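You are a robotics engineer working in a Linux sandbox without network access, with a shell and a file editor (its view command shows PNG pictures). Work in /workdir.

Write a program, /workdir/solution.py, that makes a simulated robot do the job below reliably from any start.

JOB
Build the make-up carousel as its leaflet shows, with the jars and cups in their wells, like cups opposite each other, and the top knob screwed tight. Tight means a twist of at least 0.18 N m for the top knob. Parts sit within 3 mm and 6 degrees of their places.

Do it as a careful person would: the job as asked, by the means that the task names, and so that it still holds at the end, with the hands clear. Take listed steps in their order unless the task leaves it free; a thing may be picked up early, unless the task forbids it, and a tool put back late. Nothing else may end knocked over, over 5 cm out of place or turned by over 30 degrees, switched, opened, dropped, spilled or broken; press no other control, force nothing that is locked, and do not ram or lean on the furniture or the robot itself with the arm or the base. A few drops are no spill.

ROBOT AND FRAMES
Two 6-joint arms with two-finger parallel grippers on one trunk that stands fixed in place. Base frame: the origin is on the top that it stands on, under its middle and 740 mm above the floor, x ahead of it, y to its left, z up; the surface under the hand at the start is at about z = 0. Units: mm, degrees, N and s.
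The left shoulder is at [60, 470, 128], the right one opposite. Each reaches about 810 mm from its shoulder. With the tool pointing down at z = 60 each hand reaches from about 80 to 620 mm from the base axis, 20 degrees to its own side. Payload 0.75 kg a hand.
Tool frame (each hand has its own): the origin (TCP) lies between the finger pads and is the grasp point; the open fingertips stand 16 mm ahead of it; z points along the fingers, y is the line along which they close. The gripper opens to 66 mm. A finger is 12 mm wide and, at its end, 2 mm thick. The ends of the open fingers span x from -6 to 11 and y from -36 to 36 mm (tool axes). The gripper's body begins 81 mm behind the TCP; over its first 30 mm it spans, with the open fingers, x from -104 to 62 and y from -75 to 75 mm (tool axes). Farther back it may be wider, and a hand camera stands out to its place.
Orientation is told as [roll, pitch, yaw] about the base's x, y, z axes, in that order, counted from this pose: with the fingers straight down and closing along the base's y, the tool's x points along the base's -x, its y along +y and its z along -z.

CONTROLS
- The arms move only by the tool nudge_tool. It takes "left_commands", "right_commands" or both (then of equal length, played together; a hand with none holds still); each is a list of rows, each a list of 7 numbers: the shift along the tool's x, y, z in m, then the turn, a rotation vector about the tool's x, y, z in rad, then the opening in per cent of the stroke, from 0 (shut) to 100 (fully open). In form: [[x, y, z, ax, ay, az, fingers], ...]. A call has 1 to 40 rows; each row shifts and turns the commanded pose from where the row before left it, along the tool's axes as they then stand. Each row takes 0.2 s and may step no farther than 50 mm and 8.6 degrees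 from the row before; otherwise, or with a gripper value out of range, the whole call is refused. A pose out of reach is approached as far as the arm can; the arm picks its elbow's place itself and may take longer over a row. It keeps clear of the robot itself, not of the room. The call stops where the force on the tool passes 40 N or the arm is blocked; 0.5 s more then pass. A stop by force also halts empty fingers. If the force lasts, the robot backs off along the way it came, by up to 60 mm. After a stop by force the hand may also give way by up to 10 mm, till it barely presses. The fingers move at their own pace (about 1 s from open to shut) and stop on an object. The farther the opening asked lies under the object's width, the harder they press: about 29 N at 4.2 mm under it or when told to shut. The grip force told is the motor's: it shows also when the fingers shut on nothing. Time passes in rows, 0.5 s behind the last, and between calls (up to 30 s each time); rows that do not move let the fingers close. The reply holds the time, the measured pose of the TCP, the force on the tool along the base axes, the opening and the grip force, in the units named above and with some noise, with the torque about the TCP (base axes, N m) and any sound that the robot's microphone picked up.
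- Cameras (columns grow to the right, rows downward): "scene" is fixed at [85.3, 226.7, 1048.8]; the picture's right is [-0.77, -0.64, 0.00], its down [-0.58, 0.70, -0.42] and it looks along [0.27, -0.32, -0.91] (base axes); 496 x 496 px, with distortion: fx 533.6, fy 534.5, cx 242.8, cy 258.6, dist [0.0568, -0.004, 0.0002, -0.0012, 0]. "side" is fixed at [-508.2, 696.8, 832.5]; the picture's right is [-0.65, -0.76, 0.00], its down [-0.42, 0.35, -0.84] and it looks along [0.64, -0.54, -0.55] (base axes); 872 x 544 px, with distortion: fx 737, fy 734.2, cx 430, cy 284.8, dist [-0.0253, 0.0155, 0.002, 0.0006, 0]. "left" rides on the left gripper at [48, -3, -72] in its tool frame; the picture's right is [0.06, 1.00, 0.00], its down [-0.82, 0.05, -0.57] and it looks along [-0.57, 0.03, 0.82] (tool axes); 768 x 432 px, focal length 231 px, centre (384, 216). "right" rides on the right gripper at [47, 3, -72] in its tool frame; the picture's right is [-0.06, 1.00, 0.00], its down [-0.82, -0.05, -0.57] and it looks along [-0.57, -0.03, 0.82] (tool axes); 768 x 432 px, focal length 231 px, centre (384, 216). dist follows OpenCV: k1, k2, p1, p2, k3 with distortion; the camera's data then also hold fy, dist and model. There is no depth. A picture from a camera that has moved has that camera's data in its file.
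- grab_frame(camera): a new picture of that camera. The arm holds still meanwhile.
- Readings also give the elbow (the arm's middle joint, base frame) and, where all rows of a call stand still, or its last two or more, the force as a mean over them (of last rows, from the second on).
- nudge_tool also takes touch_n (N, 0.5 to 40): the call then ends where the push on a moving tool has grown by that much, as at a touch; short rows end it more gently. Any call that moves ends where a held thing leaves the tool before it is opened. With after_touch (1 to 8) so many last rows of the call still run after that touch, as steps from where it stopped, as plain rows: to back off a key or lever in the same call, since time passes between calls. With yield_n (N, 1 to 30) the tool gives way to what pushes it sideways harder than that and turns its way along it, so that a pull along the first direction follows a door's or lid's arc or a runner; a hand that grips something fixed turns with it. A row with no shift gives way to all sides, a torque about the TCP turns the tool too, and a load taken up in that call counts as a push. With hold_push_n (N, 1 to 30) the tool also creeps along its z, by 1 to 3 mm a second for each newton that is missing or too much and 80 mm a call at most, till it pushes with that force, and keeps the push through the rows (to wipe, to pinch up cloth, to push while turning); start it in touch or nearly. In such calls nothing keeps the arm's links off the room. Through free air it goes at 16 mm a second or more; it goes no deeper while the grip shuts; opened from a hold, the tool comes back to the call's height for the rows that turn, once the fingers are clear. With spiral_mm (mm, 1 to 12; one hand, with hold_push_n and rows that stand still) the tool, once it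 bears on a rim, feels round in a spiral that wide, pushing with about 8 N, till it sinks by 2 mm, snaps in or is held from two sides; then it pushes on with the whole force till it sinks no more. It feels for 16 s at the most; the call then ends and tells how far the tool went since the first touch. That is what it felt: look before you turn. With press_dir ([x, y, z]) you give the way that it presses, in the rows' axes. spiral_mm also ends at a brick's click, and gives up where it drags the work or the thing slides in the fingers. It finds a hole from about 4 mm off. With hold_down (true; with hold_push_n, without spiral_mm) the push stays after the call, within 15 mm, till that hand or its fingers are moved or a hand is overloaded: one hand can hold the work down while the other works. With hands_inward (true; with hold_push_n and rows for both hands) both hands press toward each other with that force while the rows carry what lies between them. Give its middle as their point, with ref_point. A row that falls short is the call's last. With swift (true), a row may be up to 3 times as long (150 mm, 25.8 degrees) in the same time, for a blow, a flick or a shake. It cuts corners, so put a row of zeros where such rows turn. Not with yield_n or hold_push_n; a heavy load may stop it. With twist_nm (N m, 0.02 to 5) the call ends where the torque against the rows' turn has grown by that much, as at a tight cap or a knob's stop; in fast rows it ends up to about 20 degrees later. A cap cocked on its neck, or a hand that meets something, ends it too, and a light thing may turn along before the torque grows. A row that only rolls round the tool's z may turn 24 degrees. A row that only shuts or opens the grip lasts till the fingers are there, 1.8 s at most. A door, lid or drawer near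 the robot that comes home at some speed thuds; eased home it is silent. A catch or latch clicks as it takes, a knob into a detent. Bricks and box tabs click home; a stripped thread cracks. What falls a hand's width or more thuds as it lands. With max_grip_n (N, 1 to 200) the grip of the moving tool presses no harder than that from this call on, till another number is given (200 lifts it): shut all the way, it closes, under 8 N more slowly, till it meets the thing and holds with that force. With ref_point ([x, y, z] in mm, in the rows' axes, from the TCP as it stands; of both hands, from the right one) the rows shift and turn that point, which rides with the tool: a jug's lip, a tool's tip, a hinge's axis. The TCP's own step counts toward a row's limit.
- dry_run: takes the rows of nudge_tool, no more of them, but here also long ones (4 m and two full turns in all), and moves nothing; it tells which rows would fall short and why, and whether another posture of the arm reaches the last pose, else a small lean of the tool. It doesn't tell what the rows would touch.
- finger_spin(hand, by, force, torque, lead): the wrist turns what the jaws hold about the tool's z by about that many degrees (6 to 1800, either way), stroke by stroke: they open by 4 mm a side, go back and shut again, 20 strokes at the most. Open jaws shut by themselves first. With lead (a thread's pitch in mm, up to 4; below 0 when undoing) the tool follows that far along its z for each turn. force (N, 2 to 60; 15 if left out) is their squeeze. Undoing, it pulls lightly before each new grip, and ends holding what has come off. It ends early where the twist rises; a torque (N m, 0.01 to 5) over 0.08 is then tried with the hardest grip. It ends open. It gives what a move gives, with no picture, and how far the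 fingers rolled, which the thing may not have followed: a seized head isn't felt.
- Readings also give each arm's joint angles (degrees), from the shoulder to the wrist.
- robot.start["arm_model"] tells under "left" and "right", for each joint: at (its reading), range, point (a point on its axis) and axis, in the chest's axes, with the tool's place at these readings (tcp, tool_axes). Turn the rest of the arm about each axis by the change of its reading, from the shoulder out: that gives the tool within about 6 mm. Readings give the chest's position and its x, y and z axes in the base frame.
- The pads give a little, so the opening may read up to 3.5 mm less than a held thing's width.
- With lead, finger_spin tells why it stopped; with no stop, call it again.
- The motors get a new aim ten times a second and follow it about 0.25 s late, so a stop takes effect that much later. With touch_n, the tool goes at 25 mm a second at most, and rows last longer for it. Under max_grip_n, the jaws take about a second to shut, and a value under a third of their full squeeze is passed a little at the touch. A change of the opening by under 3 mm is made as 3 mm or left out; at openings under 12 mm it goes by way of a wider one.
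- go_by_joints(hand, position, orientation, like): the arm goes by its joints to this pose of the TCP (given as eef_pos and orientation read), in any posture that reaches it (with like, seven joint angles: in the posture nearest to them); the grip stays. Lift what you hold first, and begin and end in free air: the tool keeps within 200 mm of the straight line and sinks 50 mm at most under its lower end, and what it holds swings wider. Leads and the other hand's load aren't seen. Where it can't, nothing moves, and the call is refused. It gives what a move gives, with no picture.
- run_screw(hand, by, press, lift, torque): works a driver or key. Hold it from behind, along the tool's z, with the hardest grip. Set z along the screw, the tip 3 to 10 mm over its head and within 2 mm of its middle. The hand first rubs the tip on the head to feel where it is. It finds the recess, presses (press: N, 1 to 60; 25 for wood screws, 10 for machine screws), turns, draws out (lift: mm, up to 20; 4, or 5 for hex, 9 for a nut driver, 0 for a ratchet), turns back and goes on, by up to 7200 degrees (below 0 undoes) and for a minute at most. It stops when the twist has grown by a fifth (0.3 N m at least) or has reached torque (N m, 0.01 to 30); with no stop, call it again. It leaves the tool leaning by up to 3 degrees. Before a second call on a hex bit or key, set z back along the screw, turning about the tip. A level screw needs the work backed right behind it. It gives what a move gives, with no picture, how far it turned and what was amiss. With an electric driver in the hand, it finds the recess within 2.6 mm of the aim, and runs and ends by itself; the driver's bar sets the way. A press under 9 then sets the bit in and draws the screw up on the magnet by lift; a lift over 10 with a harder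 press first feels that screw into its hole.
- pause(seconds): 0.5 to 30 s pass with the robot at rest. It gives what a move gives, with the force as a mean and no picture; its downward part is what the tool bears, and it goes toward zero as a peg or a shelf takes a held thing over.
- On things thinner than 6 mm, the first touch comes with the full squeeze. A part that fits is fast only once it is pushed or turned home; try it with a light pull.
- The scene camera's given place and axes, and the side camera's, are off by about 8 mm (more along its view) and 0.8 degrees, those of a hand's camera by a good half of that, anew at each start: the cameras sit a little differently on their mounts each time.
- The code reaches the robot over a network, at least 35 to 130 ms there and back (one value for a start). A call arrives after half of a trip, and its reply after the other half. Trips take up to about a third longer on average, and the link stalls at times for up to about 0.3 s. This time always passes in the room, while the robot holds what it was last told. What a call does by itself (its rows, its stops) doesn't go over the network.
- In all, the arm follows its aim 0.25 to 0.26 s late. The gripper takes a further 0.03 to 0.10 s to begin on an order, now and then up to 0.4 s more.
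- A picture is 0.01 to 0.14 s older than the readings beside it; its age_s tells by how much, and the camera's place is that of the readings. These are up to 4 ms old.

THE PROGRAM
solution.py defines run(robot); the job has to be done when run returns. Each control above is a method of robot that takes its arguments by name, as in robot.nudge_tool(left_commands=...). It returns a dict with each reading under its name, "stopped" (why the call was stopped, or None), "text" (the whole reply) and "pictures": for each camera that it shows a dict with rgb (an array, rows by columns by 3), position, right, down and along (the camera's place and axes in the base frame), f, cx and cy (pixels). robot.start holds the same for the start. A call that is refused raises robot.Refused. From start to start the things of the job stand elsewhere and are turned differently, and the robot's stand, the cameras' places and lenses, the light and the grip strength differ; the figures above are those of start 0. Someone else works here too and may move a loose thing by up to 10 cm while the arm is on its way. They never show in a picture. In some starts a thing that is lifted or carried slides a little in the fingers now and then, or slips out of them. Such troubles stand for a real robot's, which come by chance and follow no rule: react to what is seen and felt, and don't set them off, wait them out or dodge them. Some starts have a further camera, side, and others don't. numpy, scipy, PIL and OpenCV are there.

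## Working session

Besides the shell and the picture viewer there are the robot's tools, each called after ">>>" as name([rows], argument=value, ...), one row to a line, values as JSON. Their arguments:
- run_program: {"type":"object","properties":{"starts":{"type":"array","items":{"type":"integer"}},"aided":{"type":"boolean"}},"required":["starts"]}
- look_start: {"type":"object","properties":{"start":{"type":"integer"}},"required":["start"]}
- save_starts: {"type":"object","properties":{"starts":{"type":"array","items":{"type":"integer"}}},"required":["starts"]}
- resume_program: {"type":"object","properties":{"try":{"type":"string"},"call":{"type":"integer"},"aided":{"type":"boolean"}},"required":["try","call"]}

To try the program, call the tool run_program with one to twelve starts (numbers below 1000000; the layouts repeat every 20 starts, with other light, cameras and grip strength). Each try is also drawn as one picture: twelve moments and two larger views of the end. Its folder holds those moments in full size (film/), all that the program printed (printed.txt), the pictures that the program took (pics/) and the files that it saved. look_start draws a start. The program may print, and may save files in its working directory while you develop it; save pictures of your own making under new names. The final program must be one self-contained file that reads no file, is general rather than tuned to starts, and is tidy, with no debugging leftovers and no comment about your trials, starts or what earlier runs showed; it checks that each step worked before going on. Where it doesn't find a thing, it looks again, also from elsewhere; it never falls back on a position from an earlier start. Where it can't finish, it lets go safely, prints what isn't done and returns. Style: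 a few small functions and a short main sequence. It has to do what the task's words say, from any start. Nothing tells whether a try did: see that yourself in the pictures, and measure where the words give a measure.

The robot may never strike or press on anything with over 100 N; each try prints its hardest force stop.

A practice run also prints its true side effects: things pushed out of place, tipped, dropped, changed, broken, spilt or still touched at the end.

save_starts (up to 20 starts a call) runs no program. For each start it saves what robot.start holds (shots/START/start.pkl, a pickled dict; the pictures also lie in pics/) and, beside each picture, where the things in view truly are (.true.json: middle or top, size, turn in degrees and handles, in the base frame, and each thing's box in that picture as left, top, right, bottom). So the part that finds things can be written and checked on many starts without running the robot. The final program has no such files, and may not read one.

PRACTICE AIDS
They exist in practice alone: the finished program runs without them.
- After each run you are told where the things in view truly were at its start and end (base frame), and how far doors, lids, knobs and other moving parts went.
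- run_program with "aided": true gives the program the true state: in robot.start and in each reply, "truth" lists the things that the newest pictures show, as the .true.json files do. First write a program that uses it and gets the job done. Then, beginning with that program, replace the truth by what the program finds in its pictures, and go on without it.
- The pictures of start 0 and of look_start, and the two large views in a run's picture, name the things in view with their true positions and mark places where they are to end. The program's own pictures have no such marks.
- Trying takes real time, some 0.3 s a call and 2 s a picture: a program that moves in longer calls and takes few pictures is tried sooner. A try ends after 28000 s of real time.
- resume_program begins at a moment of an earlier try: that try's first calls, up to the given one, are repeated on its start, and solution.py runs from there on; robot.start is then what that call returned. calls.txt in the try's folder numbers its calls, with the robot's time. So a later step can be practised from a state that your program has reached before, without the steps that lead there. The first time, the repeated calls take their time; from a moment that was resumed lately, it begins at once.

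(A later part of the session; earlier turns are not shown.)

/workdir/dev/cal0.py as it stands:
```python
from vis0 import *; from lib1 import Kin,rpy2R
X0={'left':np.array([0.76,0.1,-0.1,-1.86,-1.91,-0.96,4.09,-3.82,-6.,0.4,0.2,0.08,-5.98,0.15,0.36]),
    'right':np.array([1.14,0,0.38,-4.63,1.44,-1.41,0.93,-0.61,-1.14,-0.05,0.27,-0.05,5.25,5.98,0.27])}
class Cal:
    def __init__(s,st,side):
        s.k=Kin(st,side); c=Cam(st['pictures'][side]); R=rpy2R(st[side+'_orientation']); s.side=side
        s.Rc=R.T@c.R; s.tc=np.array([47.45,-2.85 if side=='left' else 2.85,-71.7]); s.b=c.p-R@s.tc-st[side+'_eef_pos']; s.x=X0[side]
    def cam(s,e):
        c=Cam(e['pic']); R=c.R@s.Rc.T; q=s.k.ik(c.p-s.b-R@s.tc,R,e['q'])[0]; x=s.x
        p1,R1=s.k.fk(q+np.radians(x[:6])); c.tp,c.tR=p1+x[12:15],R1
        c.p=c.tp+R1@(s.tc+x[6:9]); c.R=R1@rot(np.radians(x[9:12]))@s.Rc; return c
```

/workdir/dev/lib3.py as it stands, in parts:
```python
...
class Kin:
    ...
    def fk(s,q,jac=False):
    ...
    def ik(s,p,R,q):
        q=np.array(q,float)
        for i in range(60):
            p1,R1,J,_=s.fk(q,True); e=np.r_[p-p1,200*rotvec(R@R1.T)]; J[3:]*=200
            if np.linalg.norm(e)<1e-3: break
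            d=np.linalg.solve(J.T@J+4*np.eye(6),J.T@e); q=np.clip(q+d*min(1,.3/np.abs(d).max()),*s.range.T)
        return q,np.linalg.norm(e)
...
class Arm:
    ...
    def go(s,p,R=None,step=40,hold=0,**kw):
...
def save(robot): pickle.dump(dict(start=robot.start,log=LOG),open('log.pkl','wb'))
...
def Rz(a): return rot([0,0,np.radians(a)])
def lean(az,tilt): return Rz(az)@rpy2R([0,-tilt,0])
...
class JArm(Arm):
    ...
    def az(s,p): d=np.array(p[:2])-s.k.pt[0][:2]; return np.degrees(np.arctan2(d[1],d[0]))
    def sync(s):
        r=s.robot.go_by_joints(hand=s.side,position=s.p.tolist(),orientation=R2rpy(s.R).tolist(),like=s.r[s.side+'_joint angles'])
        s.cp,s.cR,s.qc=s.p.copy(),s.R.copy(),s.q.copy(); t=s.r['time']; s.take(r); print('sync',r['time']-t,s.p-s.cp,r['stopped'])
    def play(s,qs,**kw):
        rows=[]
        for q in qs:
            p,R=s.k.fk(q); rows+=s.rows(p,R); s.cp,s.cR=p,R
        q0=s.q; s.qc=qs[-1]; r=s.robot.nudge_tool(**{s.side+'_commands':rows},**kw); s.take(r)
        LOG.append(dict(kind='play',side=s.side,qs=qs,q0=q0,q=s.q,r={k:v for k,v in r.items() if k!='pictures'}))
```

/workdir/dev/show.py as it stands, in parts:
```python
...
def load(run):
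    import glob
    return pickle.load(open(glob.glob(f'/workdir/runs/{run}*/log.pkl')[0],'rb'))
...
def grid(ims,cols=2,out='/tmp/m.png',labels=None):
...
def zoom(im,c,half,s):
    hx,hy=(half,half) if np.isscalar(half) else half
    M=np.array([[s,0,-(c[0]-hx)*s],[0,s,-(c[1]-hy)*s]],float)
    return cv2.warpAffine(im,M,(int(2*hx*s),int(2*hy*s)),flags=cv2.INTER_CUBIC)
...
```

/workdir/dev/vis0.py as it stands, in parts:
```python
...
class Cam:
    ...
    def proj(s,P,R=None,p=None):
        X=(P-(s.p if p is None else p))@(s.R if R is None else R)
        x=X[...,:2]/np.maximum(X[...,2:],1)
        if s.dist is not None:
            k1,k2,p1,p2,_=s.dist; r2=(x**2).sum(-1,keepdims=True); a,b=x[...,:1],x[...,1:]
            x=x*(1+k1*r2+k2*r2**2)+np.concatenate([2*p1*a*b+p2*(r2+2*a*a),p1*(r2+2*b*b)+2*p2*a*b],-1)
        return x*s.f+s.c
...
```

>>> run_program(starts=[0])

```text
start 0: the program ran to its end; ended at 98 s after 95 calls; force stops 0; side effects: none; picture: runs/009_start0/film.png
truly, at the start (base frame, mm): carousel foot middle [415.0, -115.0, 91.0], turned -16.0 degrees; bearing ring middle [364.0, 297.0, 13.0], turned -159.0 degrees; spacer sleeve middle [482.0, 331.0, 16.0], turned 93.0 degrees; collar middle [272.0, -23.0, 13.0], turned -90.0 degrees; large tier middle [425.0, 140.0, 39.0], turned -90.0 degrees; small tier middle [440.0, -285.0, 29.0], turned -90.0 degrees; divider middle [365.0, -435.0, 31.0], turned -90.0 degrees; powder jar middle [294.0, 40.0, 23.0], turned 21.0 degrees; tall cup middle [290.0, -215.0, 27.0], turned -90.0 degrees; divider middle [410.0, -435.0, 31.0], turned -90.0 degrees; powder jar middle [280.0, 110.0, 23.0], turned -90.0 degrees; low cup middle [283.0, -78.0, 21.0], turned -113.0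 degrees; divider middle [455.0, -435.0, 31.0], turned -90.0 degrees; powder jar middle [361.0, 13.0, 23.0], turned -52.0 degrees; tall cup middle [233.0, -485.0, 24.0], turned -35.0 degrees; divider middle [500.0, -435.0, 31.0], turned -90.0 degrees
truly, at the end (base frame, mm): carousel foot middle [415.0, -115.0, 91.0], turned -16.0 degrees; bearing ring middle [364.0, 297.0, 13.0], turned -159.0 degrees; spacer sleeve middle [482.0, 331.0, 16.0], turned 93.0 degrees; collar middle [272.0, -23.0, 13.0], turned -90.0 degrees; large tier middle [425.0, 140.0, 39.0], turned -90.0 degrees; small tier middle [440.0, -285.0, 29.0], turned -90.0 degrees; divider middle [365.0, -435.0, 31.0], turned -90.0 degrees; powder jar middle [294.0, 40.0, 23.0], turned 21.0 degrees; tall cup middle [290.0, -215.0, 27.0], turned -90.0 degrees; divider middle [410.0, -435.0, 31.0], turned -90.0 degrees; powder jar middle [280.0, 110.0, 23.0], turned -90.0 degrees; low cup middle [283.0, -78.0, 21.0], turned -113.0 degrees; divider middle [455.0, -435.0, 31.0], turned -90.0 degrees; powder jar middle [361.0, 13.0, 23.0], turned -52.0 degrees; tall cup middle [233.0, -485.0, 24.0], turned -35.0 degrees; divider middle [500.0, -435.0, 31.0], turned -90.0 degrees
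sync 0.7999999999999998 [ 0.3  0.8 -2.9] None
rep [ 0.48  0.62 -8.9   0.2   1.1  -0.01]
rep [ 1.    1.04 -9.    0.4   1.2  -0.31]
rep [  0.89   1.53 -10.4    0.2    1.3   -0.01]
rep [  0.53   1.76 -13.     0.1    1.5    0.19]
rep [ 0.8   0.08 -9.7   0.1   1.3  -0.01]
rep [  0.92   0.   -11.     0.     1.4   -0.11]
rep [ -0.09   1.31 -12.1    0.3    1.7   -0.11]
rep [ 1.38  1.64 -9.6   0.2   1.4  -0.01]
0 -0.04
[[  1.28   0.88   0.8    0.77   0.67   0.6    0.49   0.43   0.52   0.36   0.38   0.38]
 [  1.62   1.12   1.     0.68   0.66   0.54   0.11  -0.11  -1.42  -2.07  -2.17  -2.17]
 [ -9.7  -11.   -11.1  -11.1  -11.1  -11.1  -11.1  -11.1  -11.3  -11.2  -11.2  -11.1 ]]
0 0.04
[[  0.28   0.28   0.28   0.19   0.19   0.17   0.17   0.17   0.17   0.09   0.09   0.07   0.07   0.11   0.26   0.14]
 [ -2.19  -2.19  -2.19  -2.21  -2.21  -2.11  -2.11  -2.11  -2.11  -1.31  -1.31  -1.21  -1.21  -0.49  -0.25  -0.17]
 [-11.1  -11.   -11.1  -11.   -11.   -11.   -10.9  -10.8  -10.7  -10.5  -10.4  -10.4  -10.4  -10.6  -10.6  -10.6 ]]
4 -0.08
[[  0.05   0.05   1.68   1.68   1.58   1.58   1.58   1.39   2.5    2.5    2.5    2.6 ]
 [  0.22   0.22   1.2    1.2    1.17   1.17   1.17   1.13   1.17   1.17   1.17   1.2 ]
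 [-10.5  -10.5  -10.8  -10.8  -10.8  -10.7  -10.6  -10.    -9.9   -9.9   -9.8   -9.7 ]]
4 0.08
[[  2.7    2.7    2.7    2.6    2.6    2.21   2.21   2.11   2.02   0.05   0.15   0.13   0.13   0.03   0.03  -0.36]
 [  1.22   1.22   1.22   1.2    1.2    1.11   1.11   1.09   1.07   1.14   1.16   1.26   1.26   1.24   1.24   1.15]
 [ -9.7   -9.6   -9.7   -9.7   -9.8   -9.8   -9.7   -9.7   -9.8   -9.8   -9.7   -9.7   -9.7   -9.7   -9.7  -10.1 ]]
2 -0.1
[[ -1.31  -1.51  -0.8   -0.8   -0.77  -0.87  -0.77   0.44   1.92   1.82   1.63   1.51   1.92   1.92]
 [  0.83   0.79   0.85   0.85   1.16   1.14   1.16   1.23   1.04   1.02   0.98   1.05   1.04   1.04]
 [-10.2  -10.    -9.9   -9.7   -9.5   -9.2   -9.    -6.    -6.    -6.    -5.8   -4.9   -4.7   -4.6 ]]
2 0.1
[[ 1.92  2.02  2.27  2.36  2.36  1.7   1.7   1.27  1.15 -0.48 -0.48 -0.5  -0.48 -0.5 ]
 [ 1.04  1.07  1.33  1.35  1.35  1.1   1.1   1.21  1.28  1.23  1.23  1.32  1.23  1.32]
 [-4.5  -4.4  -4.6  -4.8  -4.9  -6.3  -6.4  -7.2  -7.3  -7.6  -7.5  -7.5  -7.7  -7.8 ]]
```

```bash
cd /workdir; cat dev/lib3.py > solution.py; cat >> solution.py <<'EOF'
def run(robot):
  try:
    L,A=JArm(robot,'left'),JArm(robot,'right'); rng=np.random.default_rng(0)
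    L.go([300,280,260],lean(-30,0))
    c=np.array([165,0,200.]); az=A.az(c); Rt=lean(az,0); B=Rz(az)
    A.go(c,Rt); A.sync(); q0=A.k.ik(c,Rt,A.q)[0]
    cen=np.radians([0,-1.1,-.35,0,0,0]); h=np.radians([.1,0,0,0,.2,0]); m=np.radians([1,0,0,0,1,0])
    out=[]
    for meth in 'ABCDEF':
        A.play([q0+cen]*3)
        for i in range(24):
            p0=A.p.copy(); e0=(c-p0)@B
            want=np.array([rng.uniform(.3,2),rng.uniform(.3,2)])*np.where(np.abs(e0[:2])>2,np.sign(e0[:2]),rng.choice([-1,1],2))
            J=A.k.fk(A.q,True)[2]; e=np.zeros(6); e[[0,4]]=np.linalg.solve((B.T@J[:3])[:2][:,[0,4]],want); s=np.sign(e); t=A.q+e+cen
            if meth=='A': qs=[t+s*h*1.3]*2+[t]
            if meth=='B': qs=[t+s*(-1)**k*h*a for k,a in enumerate([4,3.2,2.5,2,1.6,1.3,1])]+[t]
            if meth=='C': qs=[t+s*h*2.5,t]
            if meth=='D': qs=[t-s*h*4]*2+[t+s*h]*3+[t]
            if meth=='E': qs=[t+s*h*1.3]*8+[t]
            if meth=='F': qs=[t+s*(-1)**k*h*a for k,a in enumerate(np.linspace(4,1,20))]+[t]
            A.play(qs); d=(A.p-p0)@B; out.append([*want,*d])
        o=np.array(out[-24:]); r=(o[:,2:4]-o[:,:2])*np.sign(o[:,:2])
        print(meth,'bias',r.mean(0),'sd',r.std(0),'dz',o[:,4].mean().round(2),o[:,4].std().round(2))
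    pickle.dump(out,open('out.pkl','wb'))
  finally: save(robot)
EOF
```

```text
(no output)
```

>>> run_program(starts=[0])

```text
start 0: the program ran to its end; ended at 325 s after 153 calls; force stops 0; side effects: none; picture: runs/010_start0/film.png
truly, at the start (base frame, mm): carousel foot middle [415.0, -115.0, 91.0], turned -16.0 degrees; bearing ring middle [364.0, 297.0, 13.0], turned -159.0 degrees; spacer sleeve middle [482.0, 331.0, 16.0], turned 93.0 degrees; collar middle [272.0, -23.0, 13.0], turned -90.0 degrees; large tier middle [425.0, 140.0, 39.0], turned -90.0 degrees; small tier middle [440.0, -285.0, 29.0], turned -90.0 degrees; divider middle [365.0, -435.0, 31.0], turned -90.0 degrees; powder jar middle [294.0, 40.0, 23.0], turned 21.0 degrees; tall cup middle [290.0, -215.0, 27.0], turned -90.0 degrees; divider middle [410.0, -435.0, 31.0], turned -90.0 degrees; powder jar middle [280.0, 110.0, 23.0], turned -90.0 degrees; low cup middle [283.0, -78.0, 21.0], turned -113.0 degrees; divider middle [455.0, -435.0, 31.0], turned -90.0 degrees; powder jar middle [361.0, 13.0, 23.0], turned -52.0 degrees; tall cup middle [233.0, -485.0, 24.0], turned -35.0 degrees; divider middle [500.0, -435.0, 31.0], turned -90.0 degrees
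truly, at the end (base frame, mm): carousel foot middle [415.0, -115.0, 91.0], turned -16.0 degrees; bearing ring middle [364.0, 297.0, 13.0], turned -159.0 degrees; spacer sleeve middle [482.0, 331.0, 16.0], turned 93.0 degrees; collar middle [272.0, -23.0, 13.0], turned -90.0 degrees; large tier middle [425.0, 140.0, 39.0], turned -90.0 degrees; small tier middle [440.0, -285.0, 29.0], turned -90.0 degrees; divider middle [365.0, -435.0, 31.0], turned -90.0 degrees; powder jar middle [294.0, 40.0, 23.0], turned 21.0 degrees; tall cup middle [290.0, -215.0, 27.0], turned -90.0 degrees; divider middle [410.0, -435.0, 31.0], turned -90.0 degrees; powder jar middle [280.0, 110.0, 23.0], turned -90.0 degrees; low cup middle [283.0, -78.0, 21.0], turned -113.0 degrees; divider middle [455.0, -435.0, 31.0], turned -90.0 degrees; powder jar middle [361.0, 13.0, 23.0], turned -52.0 degrees; tall cup middle [233.0, -485.0, 24.0], turned -35.0 degrees; divider middle [500.0, -435.0, 31.0], turned -90.0 degrees
sync 0.7999999999999998 [ 0.   0.2 -4.2] None
A bias [ 0.16 -0.19] sd [0.7 0.6] dz -0.12 0.35
B bias [0.04 0.07] sd [0.38 0.33] dz -0.69 0.71
C bias [0.33 0.09] sd [0.44 0.59] dz -0.39 0.47
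D bias [-0.08 -0.28] sd [0.42 0.56] dz -1.34 0.96
E bias [ 0.37 -0.15] sd [0.35 0.31] dz -1.63 0.78
F bias [-0.17 -0.06] sd [0.38 0.34] dz -3.4 0.6
```

```bash
cd /workdir/dev; cat t2.py | head -60; echo ------; cat t4.py | head -70; python3 -c "
import pickle,numpy as np
np.set_printoptions(suppress=True,precision=3,linewidth=200)
s=pickle.load(open('../shots/3/start.pkl','rb'))
print([k for k in s]); m=s['arm_model']['left']
for k,v in m.items(): print(k,np.array(v).tolist())
print({k:v for k,v in s['pictures']['left'].items() if k!='rgb'})
"
```

```text
from show import *; from vis0 import *
P=pics('005','small'); C=np.array([440,-285,8.])
cams=[Cam(e['pic']) for e in P]; masks=[fingermask(c) for c in cams]
poses=pickle.load(open('poses_small.pkl','rb'))
par=dict(zr=11.5,ri=65,W=43,wi=17.5,wo=20.5,zw=10,hub=11,hole=4.5)
def model(q):
    L=[(circ(68,q['zr'],200),-1),(circ(q['hole'],42,30),1),(circ(q['hub'],42,40),-1),(circ(q['ri'],q['zr'],150),1)]
    for k in range(4):
        a=np.pi/4+k*np.pi/2;c=q['W']*np.array([np.cos(a),np.sin(a)])
        L+=[(circ(q['wi'],q['zw'],40,c),1),(circ(q['wo'],q['zw'],40,c),-1)]
    return cat(L)
dR=poses[2][0]@cams[2].R.T; dp=poses[2][1]-cams[2].p
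Pm,T,pol=model(par)
for c,m in zip(cams,masks):
    R,p=c.R.copy(),c.p.copy(); best=None
    for k in range(12):
        c.R,c.p=dR@R,p+dp+np.random.randn(3)*3*(k>0)
        fitcam(c,Pm+C,T,pol,(8,5,3,2),m,6,prior=(3,.02))
        mm,n,s=measure(c,Pm+C,T,1,pol,m); sc=np.minimum(s,20).sum()
        if best is None or sc>best[0]: best=(sc,c.R,c.p)
    c.R,c.p=best[1:]
bundle(cams,masks,model,par,list(par),C,(2,1.5,1.5,1))
pickle.dump([(c.R,c.p) for c in cams],open('poses_small2.pkl','wb'))
for tag,f in (('large','poses_large.pkl'),('small','poses_small2.pkl')):
  for e,(R,p) in zip(pics('005',tag),pickle.load(open(f,'rb'))):
    c=Cam(e['pic']); tc=c.R.T@(e['p']-c.p)
    print(np.degrees(e['q']).round(0),'dTCP',(p+R@tc-e['p']).round(1),'dR',np.degrees(rotvec(R@c.R.T)),'cam in tool',(e['R'].T@(c.p-e['p'])).round(1))
------
from show import *
E=[e for e in load('007')['log'] if e['kind']=='play']
U=np.degrees([e['qs'][0]-e['q0'] for e in E]); M=np.degrees([e['q']-e['q0'] for e in E])
grid([scatter([np.c_[U[k*50:k*50+50,j],M[k*50:k*50+50,j]] for k in range(3)],(500,400),title=f'j{j}') for j in range(6)],3)
['stopped', 'text', 'time', 'left_eef_pos', 'left_orientation', 'left_contact_force', 'left_ft_torque', 'left_grip_width', 'left_grasp_force', 'left_joint angles', 'left_elbow', 'right_eef_pos', 'right_orientation', 'right_contact_force', 'right_ft_torque', 'right_grip_width', 'right_grasp_force', 'right_joint angles', 'right_elbow', 'chest position', 'chest axes', 'pictures', 'arm_model']
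at [50.89, 11.81, 0.0, 67.28, 0.13, 101.86, 50.65]
range [[-175.0, 175.0], [-104.0, 70.0], [0.0, 0.0], [2.0, 178.0], [-175.0, 175.0], [-105.0, 126.0], [-175.0, 175.0]]
point [[60.0, 470.0, -48.0], [60.0, 470.0, 0.0], [60.0, 470.0, 0.0], [135.5, 377.1, 281.5], [259.4, 224.7, 319.3], [321.3, 148.5, 338.3], [320.1, 149.7, 233.5]]
axis [[0.0, 0.0, -1.0], [0.7759, 0.6308, 0.0], [0.0, 0.0, 0.0], [0.7759, 0.6308, 0.0], [-0.6194, 0.7619, -0.1892], [0.7762, 0.6305, -0.0022], [0.0122, -0.0115, 0.9999]]
slides [False, False, False, False, False, False, False]
tcp [319.0, 150.8, 138.5]
tool_axes [[-0.9999, 0.0038, 0.0114], [0.0039, 0.9999, 0.0115], [-0.0114, 0.0115, -0.9999]]
{'position': array([271.6, 148. , 338. ]), 'right': array([-0.057,  0.998,  0.013]), 'down': array([0.824, 0.04 , 0.565]), 'along': array([ 0.564,  0.043, -0.825]), 'f': 231.4, 'cx': 384.0, 'cy': 216.0, 'age_s': 0.027}
```

```bash
cd /workdir/dev; python3 -c "
from show import *; from vis0 import *
s=pickle.load(open('../shots/0/start.pkl','rb'))
a,b=Cam(s['pictures']['scene']),Cam(s['pictures']['side'])
def tri(u,v):
    o=least_squares(lambda P:np.r_[a.proj(P)-u,b.proj(P)-v],[400,0,100.]); return o.x.round(0),o.fun.round(1)
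print('leaflet TL',tri((10,212),(255,167))); print('leaflet TR',tri((177,67),(428,117)))
def onz(c,u,z):
    return least_squares(lambda P:c.proj(np.r_[P,z])-u,[400,0.]).x.round(0)
print('BR',onz(a,(243,180),0),'corner',onz(a,(285,32),0),onz(b,(545,166),0))
for z in (60,80,100,120): print(z,[onz(b,u,z) for u in [(76,383),(196,350),(160,503)]],onz(a,(15,402),z),onz(a,(100,480),z))
ims=[zoom(b.rgb,(170,440),(130,104),3),zoom(a.rgb,(80,420),(90,76),4)]
grid(ims,2)
"
```

```text
leaflet TL (array([662., 128., 273.]), array([ 1.8, -0.3, -2.2, -0.4]))
leaflet TR (array([ 667., -289.,  266.]), array([ 4. , -0.8, -4.6,  0.2]))
BR [ 522. -302.] corner [ 732. -730.] [ 711. -762.]
60 [array([540., 545.]), array([494., 361.]), array([220., 543.])] [510. 352.] [299. 346.]
80 [array([513., 549.]), array([468., 369.]), array([202., 547.])] [501. 350.] [295. 343.]
100 [array([485., 553.]), array([442., 378.]), array([183., 551.])] [493. 347.] [291. 341.]
120 [array([458., 557.]), array([416., 387.]), array([164., 555.])] [484. 345.] [286. 339.]
```

View /tmp/m.png

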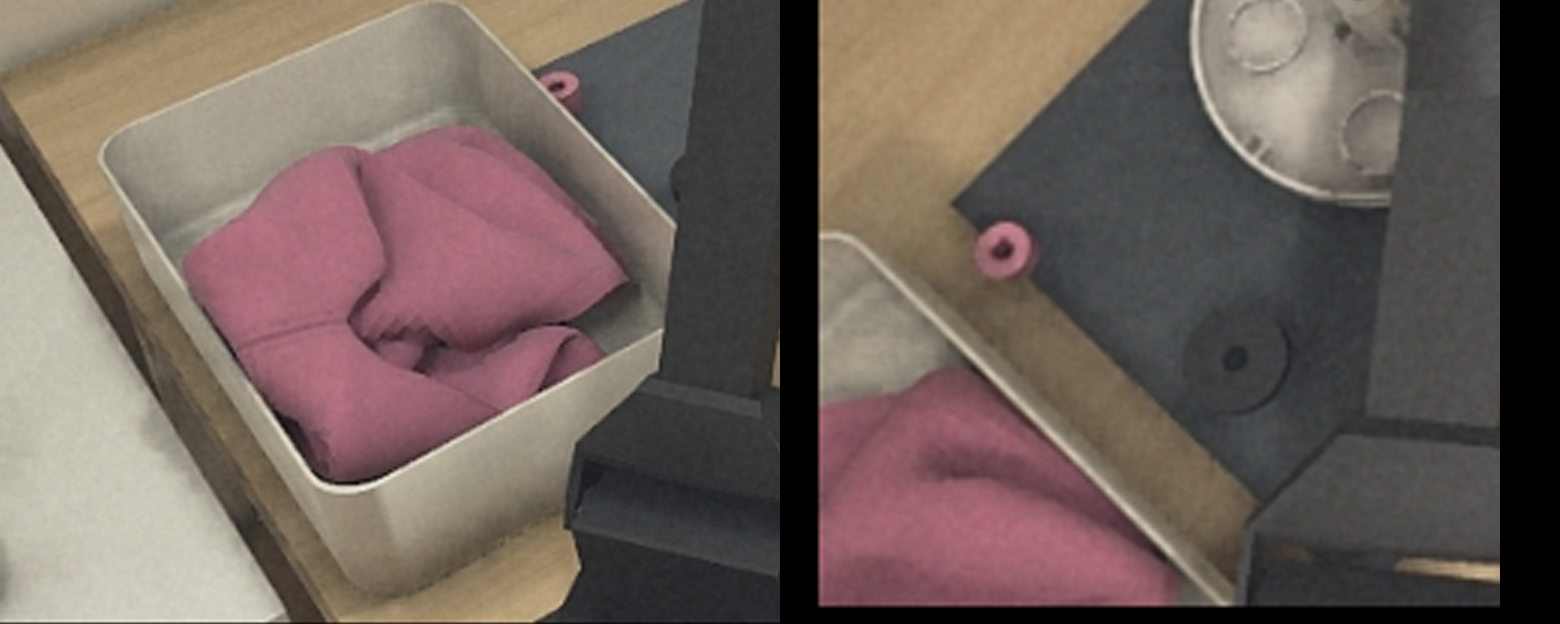

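```bash
mkdir -p /workdir/dev/src; cd /workdir/dev/src; cat > a_geom.py <<'EOF'
"""Builds the make-up carousel with two arms and their hand cameras. Units: mm, degrees, N."""
import itertools

import cv2
import numpy as np
from scipy.optimize import least_squares
from scipy.spatial.transform import Rotation

inv, norm = np.linalg.inv, np.linalg.norm


class Trouble(Exception):
    """A step did not work out."""


# ---------------------------------------------------------------- poses (4 x 4 matrices)

def frame(place=(0, 0, 0), turn=(0, 0, 0)):
    pose = np.eye(4)
    pose[:3, :3], pose[:3, 3] = cv2.Rodrigues(np.radians(np.array(turn, float)))[0], place
    return pose


def spin(angle):
    return frame(turn=(0, 0, angle))


def raised(pose, height):
    return frame((0, 0, height)) @ pose


def nudged(pose, step):
    """The pose shifted and turned about its own origin, along the base's axes."""
    return frame(pose[:3, 3] + step[:3], step[3:]) @ frame(-pose[:3, 3]) @ pose


def gap(goal, pose):
    """The step that nudges the pose onto the goal."""
    turn = Rotation.from_matrix(goal[:3, :3] @ pose[:3, :3].T).as_rotvec(degrees=True)
    return np.r_[goal[:3, 3] - pose[:3, 3], turn]


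def carried(pose, points):
    return np.asarray(points, float) @ pose[:3, :3].T + pose[:3, 3]


def bearing(vector):
    return np.degrees(np.arctan2(vector[1], vector[0]))


def tilt(pose):
    return np.degrees(np.arccos(np.clip(pose[2, 2], -1, 1)))


DOWN = frame(turn=(0, 180, 0))


def pointing(place, yaw, lean=0):
    """A tool pose: its camera faces the bearing yaw, and the fingers lean that way."""
    return frame(place, (0, 0, yaw)) @ frame(turn=(0, -lean, 0)) @ DOWN

EOF
cat > b_arm.py <<'EOF'

# ---------------------------------------------------------------- an arm

JOINTS = [0, 1, 3, 4, 5, 6]
STIFFNESS = np.radians([43, 265, 227, 78, 37, 10])      # N m a degree
FRICTION = np.array([.1, .15, .38, .15, .18, .16])      # degrees by which an unloaded joint trails
# What is learnt of an arm: joint offsets (6), give under load (3), shift of its base (3), camera mount (6).
ERROR_SPREAD = np.array([3] * 6 + [.1] * 3 + [5, 5, 3] + [5] * 3 + [.6] * 3)


class Arm:
    def __init__(self, robot, side):
        self.robot, self.side = robot, side
        start, model = robot.start, robot.start['arm_model'][side]
        chest = frame(start['chest position'])
        chest[:3, :3] = Rotation.from_matrix(np.transpose(start['chest axes'])).as_matrix()
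        self.zero, self.limits = np.array(model['at'])[JOINTS], np.array(model['range'])[JOINTS].T
        self.pivots = carried(chest, np.array(model['point'])[JOINTS])
        self.axes = np.array(model['axis'])[JOINTS] @ chest[:3, :3].T
        self.axes /= norm(self.axes, axis=1, keepdims=True)
        self.tool = frame(model['tcp'])
        self.tool[:3, :3] = Rotation.from_matrix(np.transpose(model['tool_axes'])).as_matrix()
        self.tool = chest @ self.tool
        self.errors, self.load, self.opening = np.zeros(len(ERROR_SPREAD)), 0, 100
        self.read(start)
        self.mount = inv(self.reading) @ camera_pose(start['pictures'][side])
        self.synchronise()

    def chain(self, q):
        """Tool pose, Jacobian (per degree) and the torques of gravity (N m) at these joint angles."""
        pose, axes, pivots = np.eye(4), np.zeros((6, 3)), np.zeros((6, 3))
        for j, angle in enumerate(q - self.zero):
            axes[j], pivots[j] = pose[:3, :3] @ self.axes[j], carried(pose, self.pivots[j])
            link = frame(turn=self.axes[j] * angle)
            link[:3, 3] = self.pivots[j] - link[:3, :3] @ self.pivots[j]
            pose = pose @ link
        pose = pose @ self.tool
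        tcp, shoulder, elbow, wrist = pose[:3, 3], pivots[1], pivots[2], pivots[4]
        sink = np.c_[axes[:, 1], -axes[:, 0], np.zeros(6)] / 1000
        weights = ((8.5, (shoulder + elbow) / 2, 1), (6.5, (elbow + wrist) / 2, 2),
                   (7, .55 * wrist + .45 * tcp, 5), (self.load, tcp, 5))
        torques = sum(w * ((at - pivots) * sink).sum(1) * (np.arange(6) <= last) for w, at, last in weights)
        return pose, np.vstack([np.radians(np.cross(axes, tcp - pivots).T), axes.T]), torques

    def true_pose(self, q, errors=None):
        """Where the tool really is when the motors read q."""
        errors = self.errors if errors is None else errors
        bent = q + errors[:6]
        bent[[1, 2, 4]] += errors[6:9] * self.chain(q)[2][[1, 2, 4]]
        return frame(errors[9:12]) @ self.chain(bent)[0]

    def camera(self, q, errors=None):
        errors = self.errors if errors is None else errors
        return self.true_pose(q, errors) @ self.mount @ frame(errors[12:15], errors[15:])

    def solve(self, goal, q=None, true=True):
        """The joint angles that put the tool at the goal, or None."""
        if q is None:
            waist = bearing(self.pivots[4] - self.pivots[1]) - bearing(goal[:3, 3] - self.pivots[1])
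            q = np.array([self.zero[0] + waist * -self.axes[0, 2], 10, 70, 0, 90, 0])
            q[5] = -(gap(goal, self.chain(q)[0])[3:] @ -self.chain(q)[1][3:, 5])
        weight = np.array([1, 1, 1, 4, 4, 4])
        for _ in range(25):
            pose, jacobian, _ = self.chain(q)
            error = gap(goal, self.true_pose(q) if true else pose) * weight
            if norm(error) < .02:
                return q
            jacobian *= weight[:, None]
            step = np.linalg.solve(jacobian.T @ jacobian + .02 * np.eye(6), jacobian.T @ error)
            q = np.clip(q + step * min(1, 30 / abs(step).max()), *(self.limits + [[3], [-3]]))
        return None

    def read(self, reply):
        self.reply = reply
        self.width, self.force = reply[self.side + '_grip_width'], np.array(reply[self.side + '_contact_force'])
        turn = Rotation.from_euler('xyz', reply[self.side + '_orientation'], degrees=True)
        self.reading = frame(reply[self.side + '_eef_pos'], turn.as_rotvec(degrees=True)) @ DOWN
        coarse = np.array(reply[self.side + '_joint angles'])[JOINTS]
        fine = self.solve(self.reading, coarse, true=False)
        self.q = coarse if fine is None else fine

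    @property
    def pose(self):
        return self.true_pose(self.q)

    def slack(self, q):
        """The command that holds the joints at q, and how far it may stray before they move."""
        torques = self.chain(q)[2]
        return q - torques / STIFFNESS, FRICTION + .5 * abs(torques) / STIFFNESS * [0, 1, 0, 0, 0, 0]

    def synchronise(self):
        """Makes the commanded pose a known one, as at the start and after a stop."""
        self.aim = self.chain(self.slack(self.q)[0])[0]
        angles = Rotation.from_matrix((self.aim @ DOWN)[:3, :3]).as_euler('xyz', degrees=True)
        self.read(self.robot.go_by_joints(hand=self.side, position=self.aim[:3, 3].tolist(), orientation=angles.tolist(),
                                          like=self.reply[self.side + '_joint angles']))

    def play(self, commands, **options):
        """Sends joint commands, one a row."""
        rows = []
        for q in commands:
            aim = self.chain(q)[0]
            step = gap(inv(self.aim) @ aim, np.eye(4))
            rows.append([*(step[:3] / 1000).tolist(), *np.radians(step[3:]).tolist(), float(self.opening)])
            self.aim = aim
        for first in range(0, len(rows), 40):
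            self.read(self.robot.nudge_tool(**{self.side + '_commands': rows[first:first + 40]}, **options))
            if self.reply['stopped']:
                reason = self.reply['stopped']
                self.synchronise()
                raise Trouble(f'the {self.side} arm was stopped: {reason}')

    def move(self, *goals, pace=35):
        """Moves the tool in straight lines through the goals, leading each joint by its friction."""
        q, commands = self.q, []
        for goal in goals:
            end = self.solve(goal)
            if end is None:
                raise Trouble(f'the {self.side} arm cannot reach {goal[:3, 3].round()}')
            first, origin = q, self.true_pose(q)[:3, 3]
            swing = abs(end - first)
            count = int(max(norm(goal[:3, 3] - origin) / pace, swing[[0, 3, 5]].sum() / 6, swing[[1, 2, 4]].max() / 5)) + 1
            for share in np.arange(1, count + 1) / count:
                blend = first + share * (end - first)
                way = self.true_pose(blend)
                way[:3, 3] = origin + share * (goal[:3, 3] - origin)
                straight = self.solve(way, blend)
                last, q = q, blend if straight is None else straight
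                middle, band = self.slack(q)
                commands.append(middle + band * np.clip((q - last) / .1, -1, 1))
            commands += commands[-1:] * (1 + (norm(goal[:3, 3] - origin) > 30 * count))
        self.play(commands + [middle])

    def centre(self, goal, point=np.eye(4), within=.5):
        """Shakes waist and wrist free of their friction till a point of the tool lies over the goal."""
        free = np.array([1, 0, 0, 0, 1, 0])
        trim = np.zeros(6)
        for attempt in range(6):
            miss = goal[:2] - (self.pose @ point)[:2, 3]
            if norm(miss) < within:
                break
            lever = np.array([(self.true_pose(self.q + np.eye(6)[j]) @ point - self.pose @ point)[:2, 3] for j in (0, 4)])
            step = np.zeros(6)
            step[[0, 4]] = np.linalg.solve(lever.T, miss)
            trim += step * .4 * (attempt > 0)
            middle, band = self.slack(self.q + step + trim)
            self.play([middle + free * band * np.sign(step) * size for size in (4, -3.2, 2.5, -2, 1.6, -1.3, 1, 0)])

    def grip(self, opening, force=200):
        """Sets the fingers to an opening in mm, pressing no harder than the force."""
        self.opening = float(np.clip(opening / .66, 0, 100))
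        self.play([self.slack(self.q)[0]] * 7, max_grip_n=force)

    def look(self):
        return View(self, self.robot.grab_frame(camera=self.side)['pictures'][self.side])

EOF
cat > c_view.py <<'EOF'

# ---------------------------------------------------------------- pictures and outlines

# A finger's hull: tool x, distance out from its pad, tool z.
FINGER = np.array([(9, 0, 16), (-2, 0, 16), (9, 3, 16), (-14, 0, -50), (20, 12, -32), (27, 0, -50), (27, 70, -50), (-14, 70, -50)])


def camera_pose(picture):
    pose = frame(picture['position'])
    pose[:3, :3] = Rotation.from_matrix(np.transpose([picture[k] for k in ('right', 'down', 'along')])).as_matrix()
    return pose


class View:
    """A picture of a hand's camera, with that camera's true pose."""

    def __init__(self, arm, picture):
        self.arm, self.q, self.width = arm, arm.q, arm.width
        self.rgb = picture['rgb'].astype(np.float32)
        self.focal, self.middle = picture['f'], np.array([picture['cx'], picture['cy']]) - .5
        self.place()

    def place(self):
        self.pose, tool = self.arm.camera(self.q), self.arm.true_pose(self.q)
        self.free = np.ones(self.rgb.shape[:2], np.uint8)
        for side in (1, -1):
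            corners = self.project(carried(tool, (FINGER + [0, self.width / 2, 0]) * [1, side, 1]))
            cv2.fillConvexPoly(self.free, cv2.convexHull(corners.astype(np.int32)), 0)
        self.free = cv2.erode(self.free, np.ones((9, 9)), borderValue=0)

    def project(self, points):
        local = carried(inv(self.pose), points)
        return np.clip(local[..., :2] / np.maximum(local[..., 2:], 1) * self.focal + self.middle, -9e3, 9e3)

    def sample(self, pixels, image=None, method=cv2.INTER_CUBIC):
        grid = pixels.reshape(len(pixels), -1, 2).astype(np.float32)
        values = cv2.remap(self.rgb if image is None else image, grid, None, method)
        return values.reshape(*pixels.shape[:-1], -1)

    def shows(self, pixels):
        return self.sample(pixels, self.free, cv2.INTER_NEAREST)[..., 0] > 0

    def edges(self, outline, pose, reach):
        """For each point of the outline: the edge's normal in the picture, its distance along that, its strength."""
        points = carried(pose, outline[:, :3])
        pixels = self.project(points)
        along = self.project(carried(pose, outline[:, :3] + .2 * outline[:, 3:6])) - pixels
        along /= norm(along, axis=1, keepdims=True) + 1e-9
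        across = along[:, ::-1] * [-1, 1]
        steps = np.arange(-reach - 1, reach + 1.1, .5)
        line = pixels[:, None] + steps[:, None] * across[:, None]
        colours = sum(self.sample(line + k * along[:, None]) for k in (-1, 0, 1)) / 3
        change, steps = colours[:, 2:] - colours[:, :-2], steps[1:-1]
        sign = outline[:, 6:7]
        slope = np.where(sign == 0, np.sqrt((change ** 2).mean(2)), np.maximum(change.mean(2) * sign, 0))
        before, here, after = slope[:, :-2], slope[:, 1:-1], slope[:, 2:]
        peaks = here * (here >= before) * (here > after) * np.exp(-.5 * (steps[1:-1] / reach) ** 2)
        best = np.arange(len(outline)), peaks.argmax(1)
        shift = steps[1:-1][best[1]] + .25 * (before - after)[best] / np.minimum((before - 2 * here + after)[best], -1e-6)
        strength = here[best] * (peaks[best] > 0) / (colours.mean((1, 2)) + 30)
        return across, shift, np.where(self.shows(pixels), strength, np.nan)

    def fit(self, outline, guess, spread, reaches=(8, 5, 3, 2, 1.5), faint=.03):
        """Moves the outline, by about the spread at most, onto the picture's edges."""
        pose, prior = guess, np.diag(1 / np.array(spread, float) ** 2)
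        for reach in reaches:
            across, shift, strength = self.edges(outline, pose, reach)
            points = carried(pose, outline[:, :3])
            local = carried(inv(self.pose), points)
            depth = np.maximum(local[:, 2:], 1)
            pull = np.c_[across, -(across * local[:, :2] / depth).sum(1)] * self.focal / depth @ self.pose[:3, :3].T
            jacobian = np.c_[pull, np.radians(np.cross(points - pose[:3, 3], pull))]
            step, strayed = np.zeros(6), gap(pose, guess)
            for scale in np.maximum([reach, reach / 2, reach / 4, reach / 5], .35):
                weight = (strength > faint) / (1 + ((shift - jacobian @ step) / scale) ** 2) / max(1, reach / 2) ** 2
                information = jacobian.T @ (jacobian * weight[:, None])
                step = np.linalg.solve(information + prior, jacobian.T @ (weight * shift) - prior @ strayed)
            pose = nudged(pose, step)
        on_edge = (strength > faint) & (abs(shift - jacobian @ step) < .8)
        seen = np.isfinite(strength)
        return Fit(self, pose, information, on_edge.sum() / max(seen.sum(), 1), seen.mean())


class Fit:
    """An outline's pose as a view shows it, the share of it that is in view, and the share of that on edges."""

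    def __init__(self, view, pose, information, support, seen):
        self.view, self.pose, self.information, self.support, self.seen = view, pose, information, support, seen


def circle(radius, height, sign, centre=(0, 0), count=48):
    """Rows of point, tangent and contrast (1: brighter outside, -1: brighter inside, 0: either)."""
    angle = np.linspace(0, 2 * np.pi, count, endpoint=False)
    cos, sin, one = np.cos(angle), np.sin(angle), np.ones(count)
    return np.c_[centre[0] + radius * cos, centre[1] + radius * sin, height * one, -sin, cos, 0 * one, sign * one]


def tier_outline(radius, rim, hub, height, pitch, wells, well_top):
    rings = [circle(radius, rim, -1, count=160), circle(radius - 3.2, rim, 1, count=100),
             circle(hub, height, -1, count=36), circle(4.5, height, 1, count=24)]
    for angle in np.radians([45, 135, 225, 315]):
        centre = pitch * np.cos(angle), pitch * np.sin(angle)
        rings += [circle(wells, well_top, 1, centre, 32), circle(wells + 3, well_top, -1, centre, 32)]
    return np.vstack(rings)


LARGE = tier_outline(90, 18.1, 13, 62, 56, 17.1, 9.4)
SMALL = tier_outline(68, 11.1, 11, 42, 43, 17.4, 10.3)

EOF
cat > ../dbg.py <<'EOF'

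import pickle, json, time
np.set_printoptions(suppress=True,precision=2,linewidth=200)
LOG=[]
_look=Arm.look
def snap(self,tag=''):
    r=self.robot.grab_frame(camera=self.side); pic=r['pictures'][self.side]
    LOG.append(dict(kind='pic',side=self.side,tag=tag or TAG[0],pic=pic,q=self.q,width=self.width,errors=self.errors.copy(),load=self.load,time=self.reply['time'],truth=r.get('truth')))
    return View(self,pic)
TAG=['']
Arm.look=snap
def save(robot,**kw): pickle.dump(dict(start=robot.start,log=LOG,**kw),open('log.pkl','wb'))
def truth(start,name):
    out={}
    for c in ['scene','side','left','right']:
        try: d=json.load(open(f'/workdir/shots/{start%20}/pics/000_{c}.true.json'))
        except Exception: continue
        for t in d['things']:
            if t['name']==name: out[tuple(t['centre'])]=t
    return list(out.values())
EOF
cat > ../off.py <<'EOF'
"""offline use of the sources"""
import glob
from show import load,grid,zoom
for f in sorted(glob.glob('/workdir/dev/src/*.py')): exec(compile(open(f).read(),f,'exec'))
exec(open('/workdir/dev/dbg.py').read())
class Fake:
    def __init__(s,start): s.start=start
    def go_by_joints(s,**k): return s.start
    class Refused(Exception): pass
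def arms_of(start): return {s:Arm(Fake(start),s) for s in ('left','right')}
def view_of(arms,e,errors=True):
    a=arms[e['side']]; a.q=e['q']; a.width=e.get('width',e.get('w')); a.load=e.get('load',0)
    if errors and 'errors' in e and len(e['errors'])==len(a.errors): a.errors=e['errors']
    return View(a,e['pic'])
def draw(v,items=(),c=None,half=None,s=1,mask=True,gain=1):
    im=np.clip(v.rgb*gain,0,255).astype(np.uint8)
    if c is None: c,half=(384,216),(384,216)
    elif len(c)==3: c=v.project(np.array(c,float))
    hx,hy=(half,half) if np.isscalar(half) else half
    if mask: im[cv2.morphologyEx(v.free,cv2.MORPH_GRADIENT,np.ones((2,2)))>0]=(0,255,0)
    im=zoom(im,c,half,s)
    for (o,T),col in zip(items,itertools.cycle([(255,0,0),(0,255,255),(255,255,0),(255,0,255)])):
        for u in (v.project(carried(T,o[:,:3]))-[c[0]-hx,c[1]-hy])*s:
            if abs(u).max()<5000: cv2.circle(im,tuple(int(x) for x in np.round(u*8)),7,col,-1,cv2.LINE_AA,3)
    return im
EOF
cd ..; cat > t5.py <<'EOF'
from off import *
D=load('005'); A=arms_of(D['start'])
for s,a in A.items():
    print(s,a.mount.round(2)[:3,3], a.q, a.chain(a.q)[2], a.slack(a.q)[0]-a.q)
    for yaw in (-170,-100,0,60,130,175):
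        t=time.time(); q=a.solve(pointing((165,0,100),yaw,10)); print(yaw,q,round(time.time()-t,3))
E=[e for e in D['log'] if e['kind']=='pic' and e['tag']=='fing']
print([(e['side'],e['w']) for e in E])
from cal0 import X0
for s,a in A.items():
    x=X0[s]; a.errors[:6]=x[:6]; a.errors[9:12]=x[12:]; a.errors[12:15]=a.mount[:3,:3].T@x[6:9]; a.errors[15:]=a.mount[:3,:3].T@x[9:12]
grid([draw(view_of(A,e),s=.6,gain=1.3) for e in E[::max(1,len(E)//6)]],3)
EOF
python3 t5.py
```

```text
left [ 48.4   -2.76 -70.73] [ 54.86  32.4   43.54  -0.02 105.03  54.49] [ 0.    6.72  2.97  0.   -0.01 -0.  ] [ 0.   -1.45 -0.75 -0.    0.02  0.  ]
-170 [ 73.32  27.75  75.53  10.1   78.06 -98.95] 0.004
-100 [ 75.73  21.1   86.28   4.55  63.59 -26.04] 0.004
0 [ 81.49  25.95  78.5  -10.23  74.29  84.09] 0.004
60 [ 80.05  32.68  67.21  -6.38  87.78 140.67] 0.004
130 [  75.63   33.78   65.31    4.28   89.9  -154.78] 0.004
175 [  73.58   29.55   72.53    9.36   81.69 -113.15] 0.003
right [ 47.16   1.75 -70.84] [ 38.42  -1.52  81.86   0.15 100.48  38.13] [ 0.    3.94  3.02 -0.   -0.01 -0.  ] [ 0.   -0.85 -0.76  0.    0.01  0.  ]
-170 [  73.7    30.11   71.6     8.99   82.82 -117.79] 0.004
-100 None 0.016
0 [ 81.49  25.93  78.54 -10.23  74.29  84.14] 0.003
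60 [78.74 20.87 86.65 -3.58 63.09 20.08] 0.003
130 [ 73.99  23.23  82.92   8.86  68.48 -58.9 ] 0.003
175 [  73.36   28.33   74.58    9.92   79.26 -103.69] 0.003
[('left', 66.1), ('left', 50.2), ('left', 33.1), ('left', 16.0), ('left', 0.0), ('left', 33.1), ('left', 66.1), ('right', 66.1), ('right', 50.2), ('right', 33.1), ('right', 16.0), ('right', 0.0), ('right', 33.1), ('right', 66.1)]
```

View /tmp/m.png

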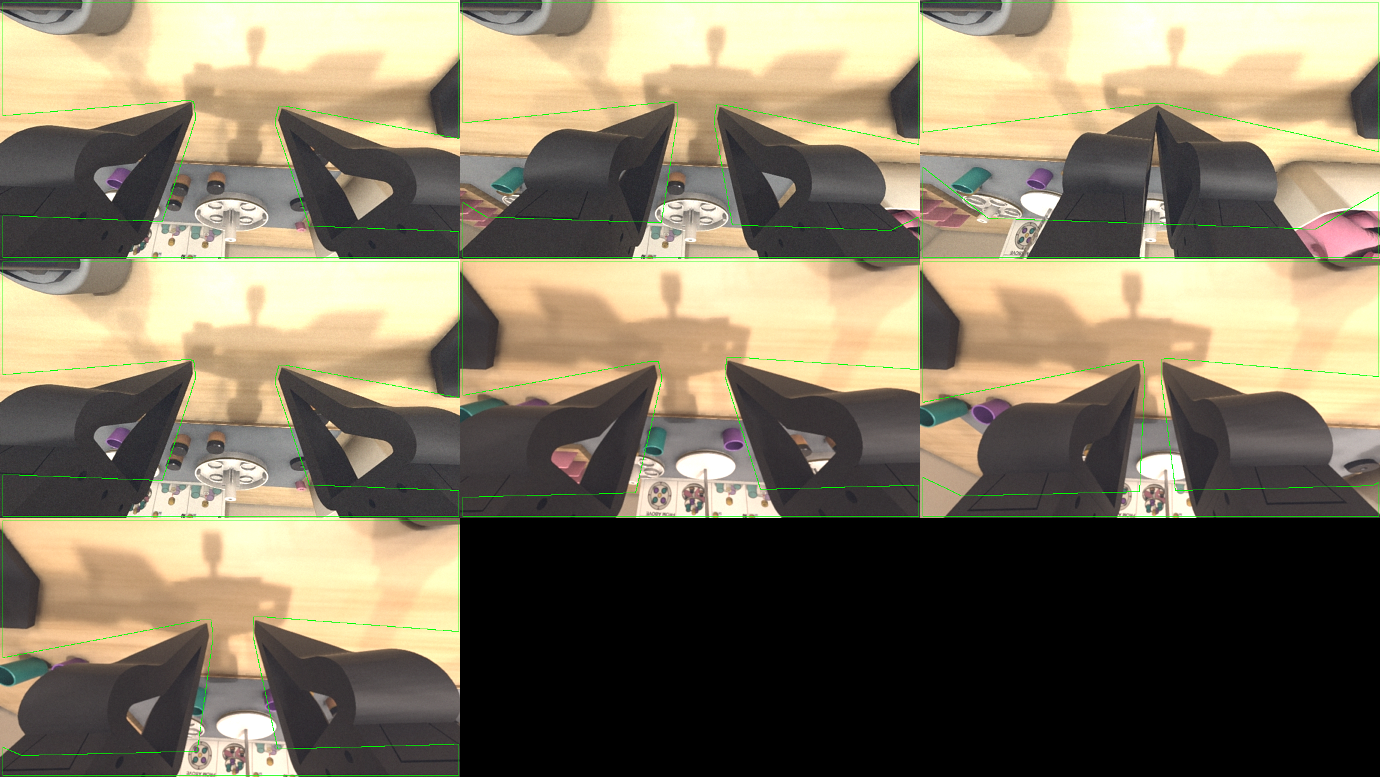

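```bash
cd /workdir/dev; cat > t5.py <<'EOF'
from off import *
D=load('005'); A=arms_of(D['start'])
for s,a in A.items():
    E=[e for e in D['log'] if e['kind']=='pic' and e['side']==s and e['cam']==s]
    M=[];X=[];Y=[]
    for e in E:
        T=np.eye(4);T[:3,:3]=e['R'];T[:3,3]=e['p']; C=camera_pose(e['pic']); M.append(gap(inv(T)@C,a.mount)); X.append(np.c_[C[:3,:3],np.eye(3)]); Y.append(C[:3,3]-e['p'])
    M=np.array(M); print(s,len(M),'mean',M.mean(0),'sd',M.std(0).round(3))
    X=np.vstack(X);Y=np.concatenate(Y); c=np.linalg.lstsq(X,Y,rcond=None)[0]; print(c,(Y-X@c).reshape(-1,3).std(0).round(3))
    d=np.array([np.r_[a.chain(np.degrees(e['qr']))[0][:3,3]-e['p']] for e in E]); print('fk(qr)-p',d.mean(0),d.std(0))
import glob
for i in range(8):
    st=pickle.load(open(f'../shots/{i}/start.pkl','rb')); B=arms_of(st); print(i,[ (b.mount[:3,3].round(1), (b.tool[:3,3]-b.reading[:3,3]).round(1)) for b in B.values()],st['chest position'])
EOF
python3 t5.py
```

```text
left 27 mean [-0.33 -0.42 -0.09  0.   -0.05  0.04] sd [0.45 0.35 0.19 0.04 0.03 0.04]
[ -0.01   2.3  -86.1   -0.76  -0.02  -0.96] [0.1  0.13 0.17]
fk(qr)-p [-0.04  0.16 -0.12] [0.15 0.24 0.27]
right 36 mean [ 0.4   0.32 -0.    0.02 -0.05 -0.03] sd [0.45 0.34 0.18 0.03 0.04 0.04]
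[  0.03   2.31 -85.86   0.07  -0.95  -0.74] [0.18 0.17 0.17]
fk(qr)-p [ 0.17  0.11 -0.07] [0.23 0.28 0.27]
0 [(array([ 48.4,  -2.8, -70.7]), array([-0.1,  0.1, -0.1])), (array([ 47.2,   1.7, -70.8]), array([ 0.1, -0.1, -0.1]))] [0.1, 0.0, 127.9]
1 [(array([ 46.8,  -3.3, -68.7]), array([0.1, 0.1, 0. ])), (array([ 46.5,   2.3, -70.9]), array([0.3, 0.1, 0. ]))] [0.2, 0.1, 128.0]
2 [(array([ 47.2,  -3.5, -71.1]), array([ 0.3, -0.1, -0.1])), (array([ 46.9,   3.5, -71.3]), array([0.2, 0. , 0. ]))] [0.2, -0.1, 127.9]
3 [(array([ 47.9,  -2.5, -71.1]), array([ 0.5, -0.4,  0.1])), (array([ 47.6,   2.2, -71.2]), array([ 0.4, -0.2,  0.2]))] [0.2, -0.1, 128.0]
4 [(array([ 47.5,  -3.7, -70.7]), array([-0.1,  0. ,  0. ])), (array([ 46.9,   3. , -71.1]), array([-0.2,  0. ,  0.1]))] [-0.3, 0.1, 128.1]
5 [(array([ 46.9,  -3.3, -70.9]), array([-0.1, -0.1,  0. ])), (array([ 47.5,   3.5, -70.7]), array([-0.1, -0.2, -0. ]))] [0.0, 0.0, 128.1]
6 [(array([ 47.5,  -2.1, -70.8]), array([-0.1,  0.1, -0.1])), (array([ 48.1,   2.6, -71.2]), array([-0.2, -0.3,  0.2]))] [-0.2, 0.0, 128.0]
7 [(array([ 47.6,  -3.4, -71. ]), array([ 0.2, -0.1,  0. ])), (array([ 46.8,   2.9, -71. ]), array([ 0. , -0.2, -0.1]))] [0.2, 0.0, 128.0]
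```

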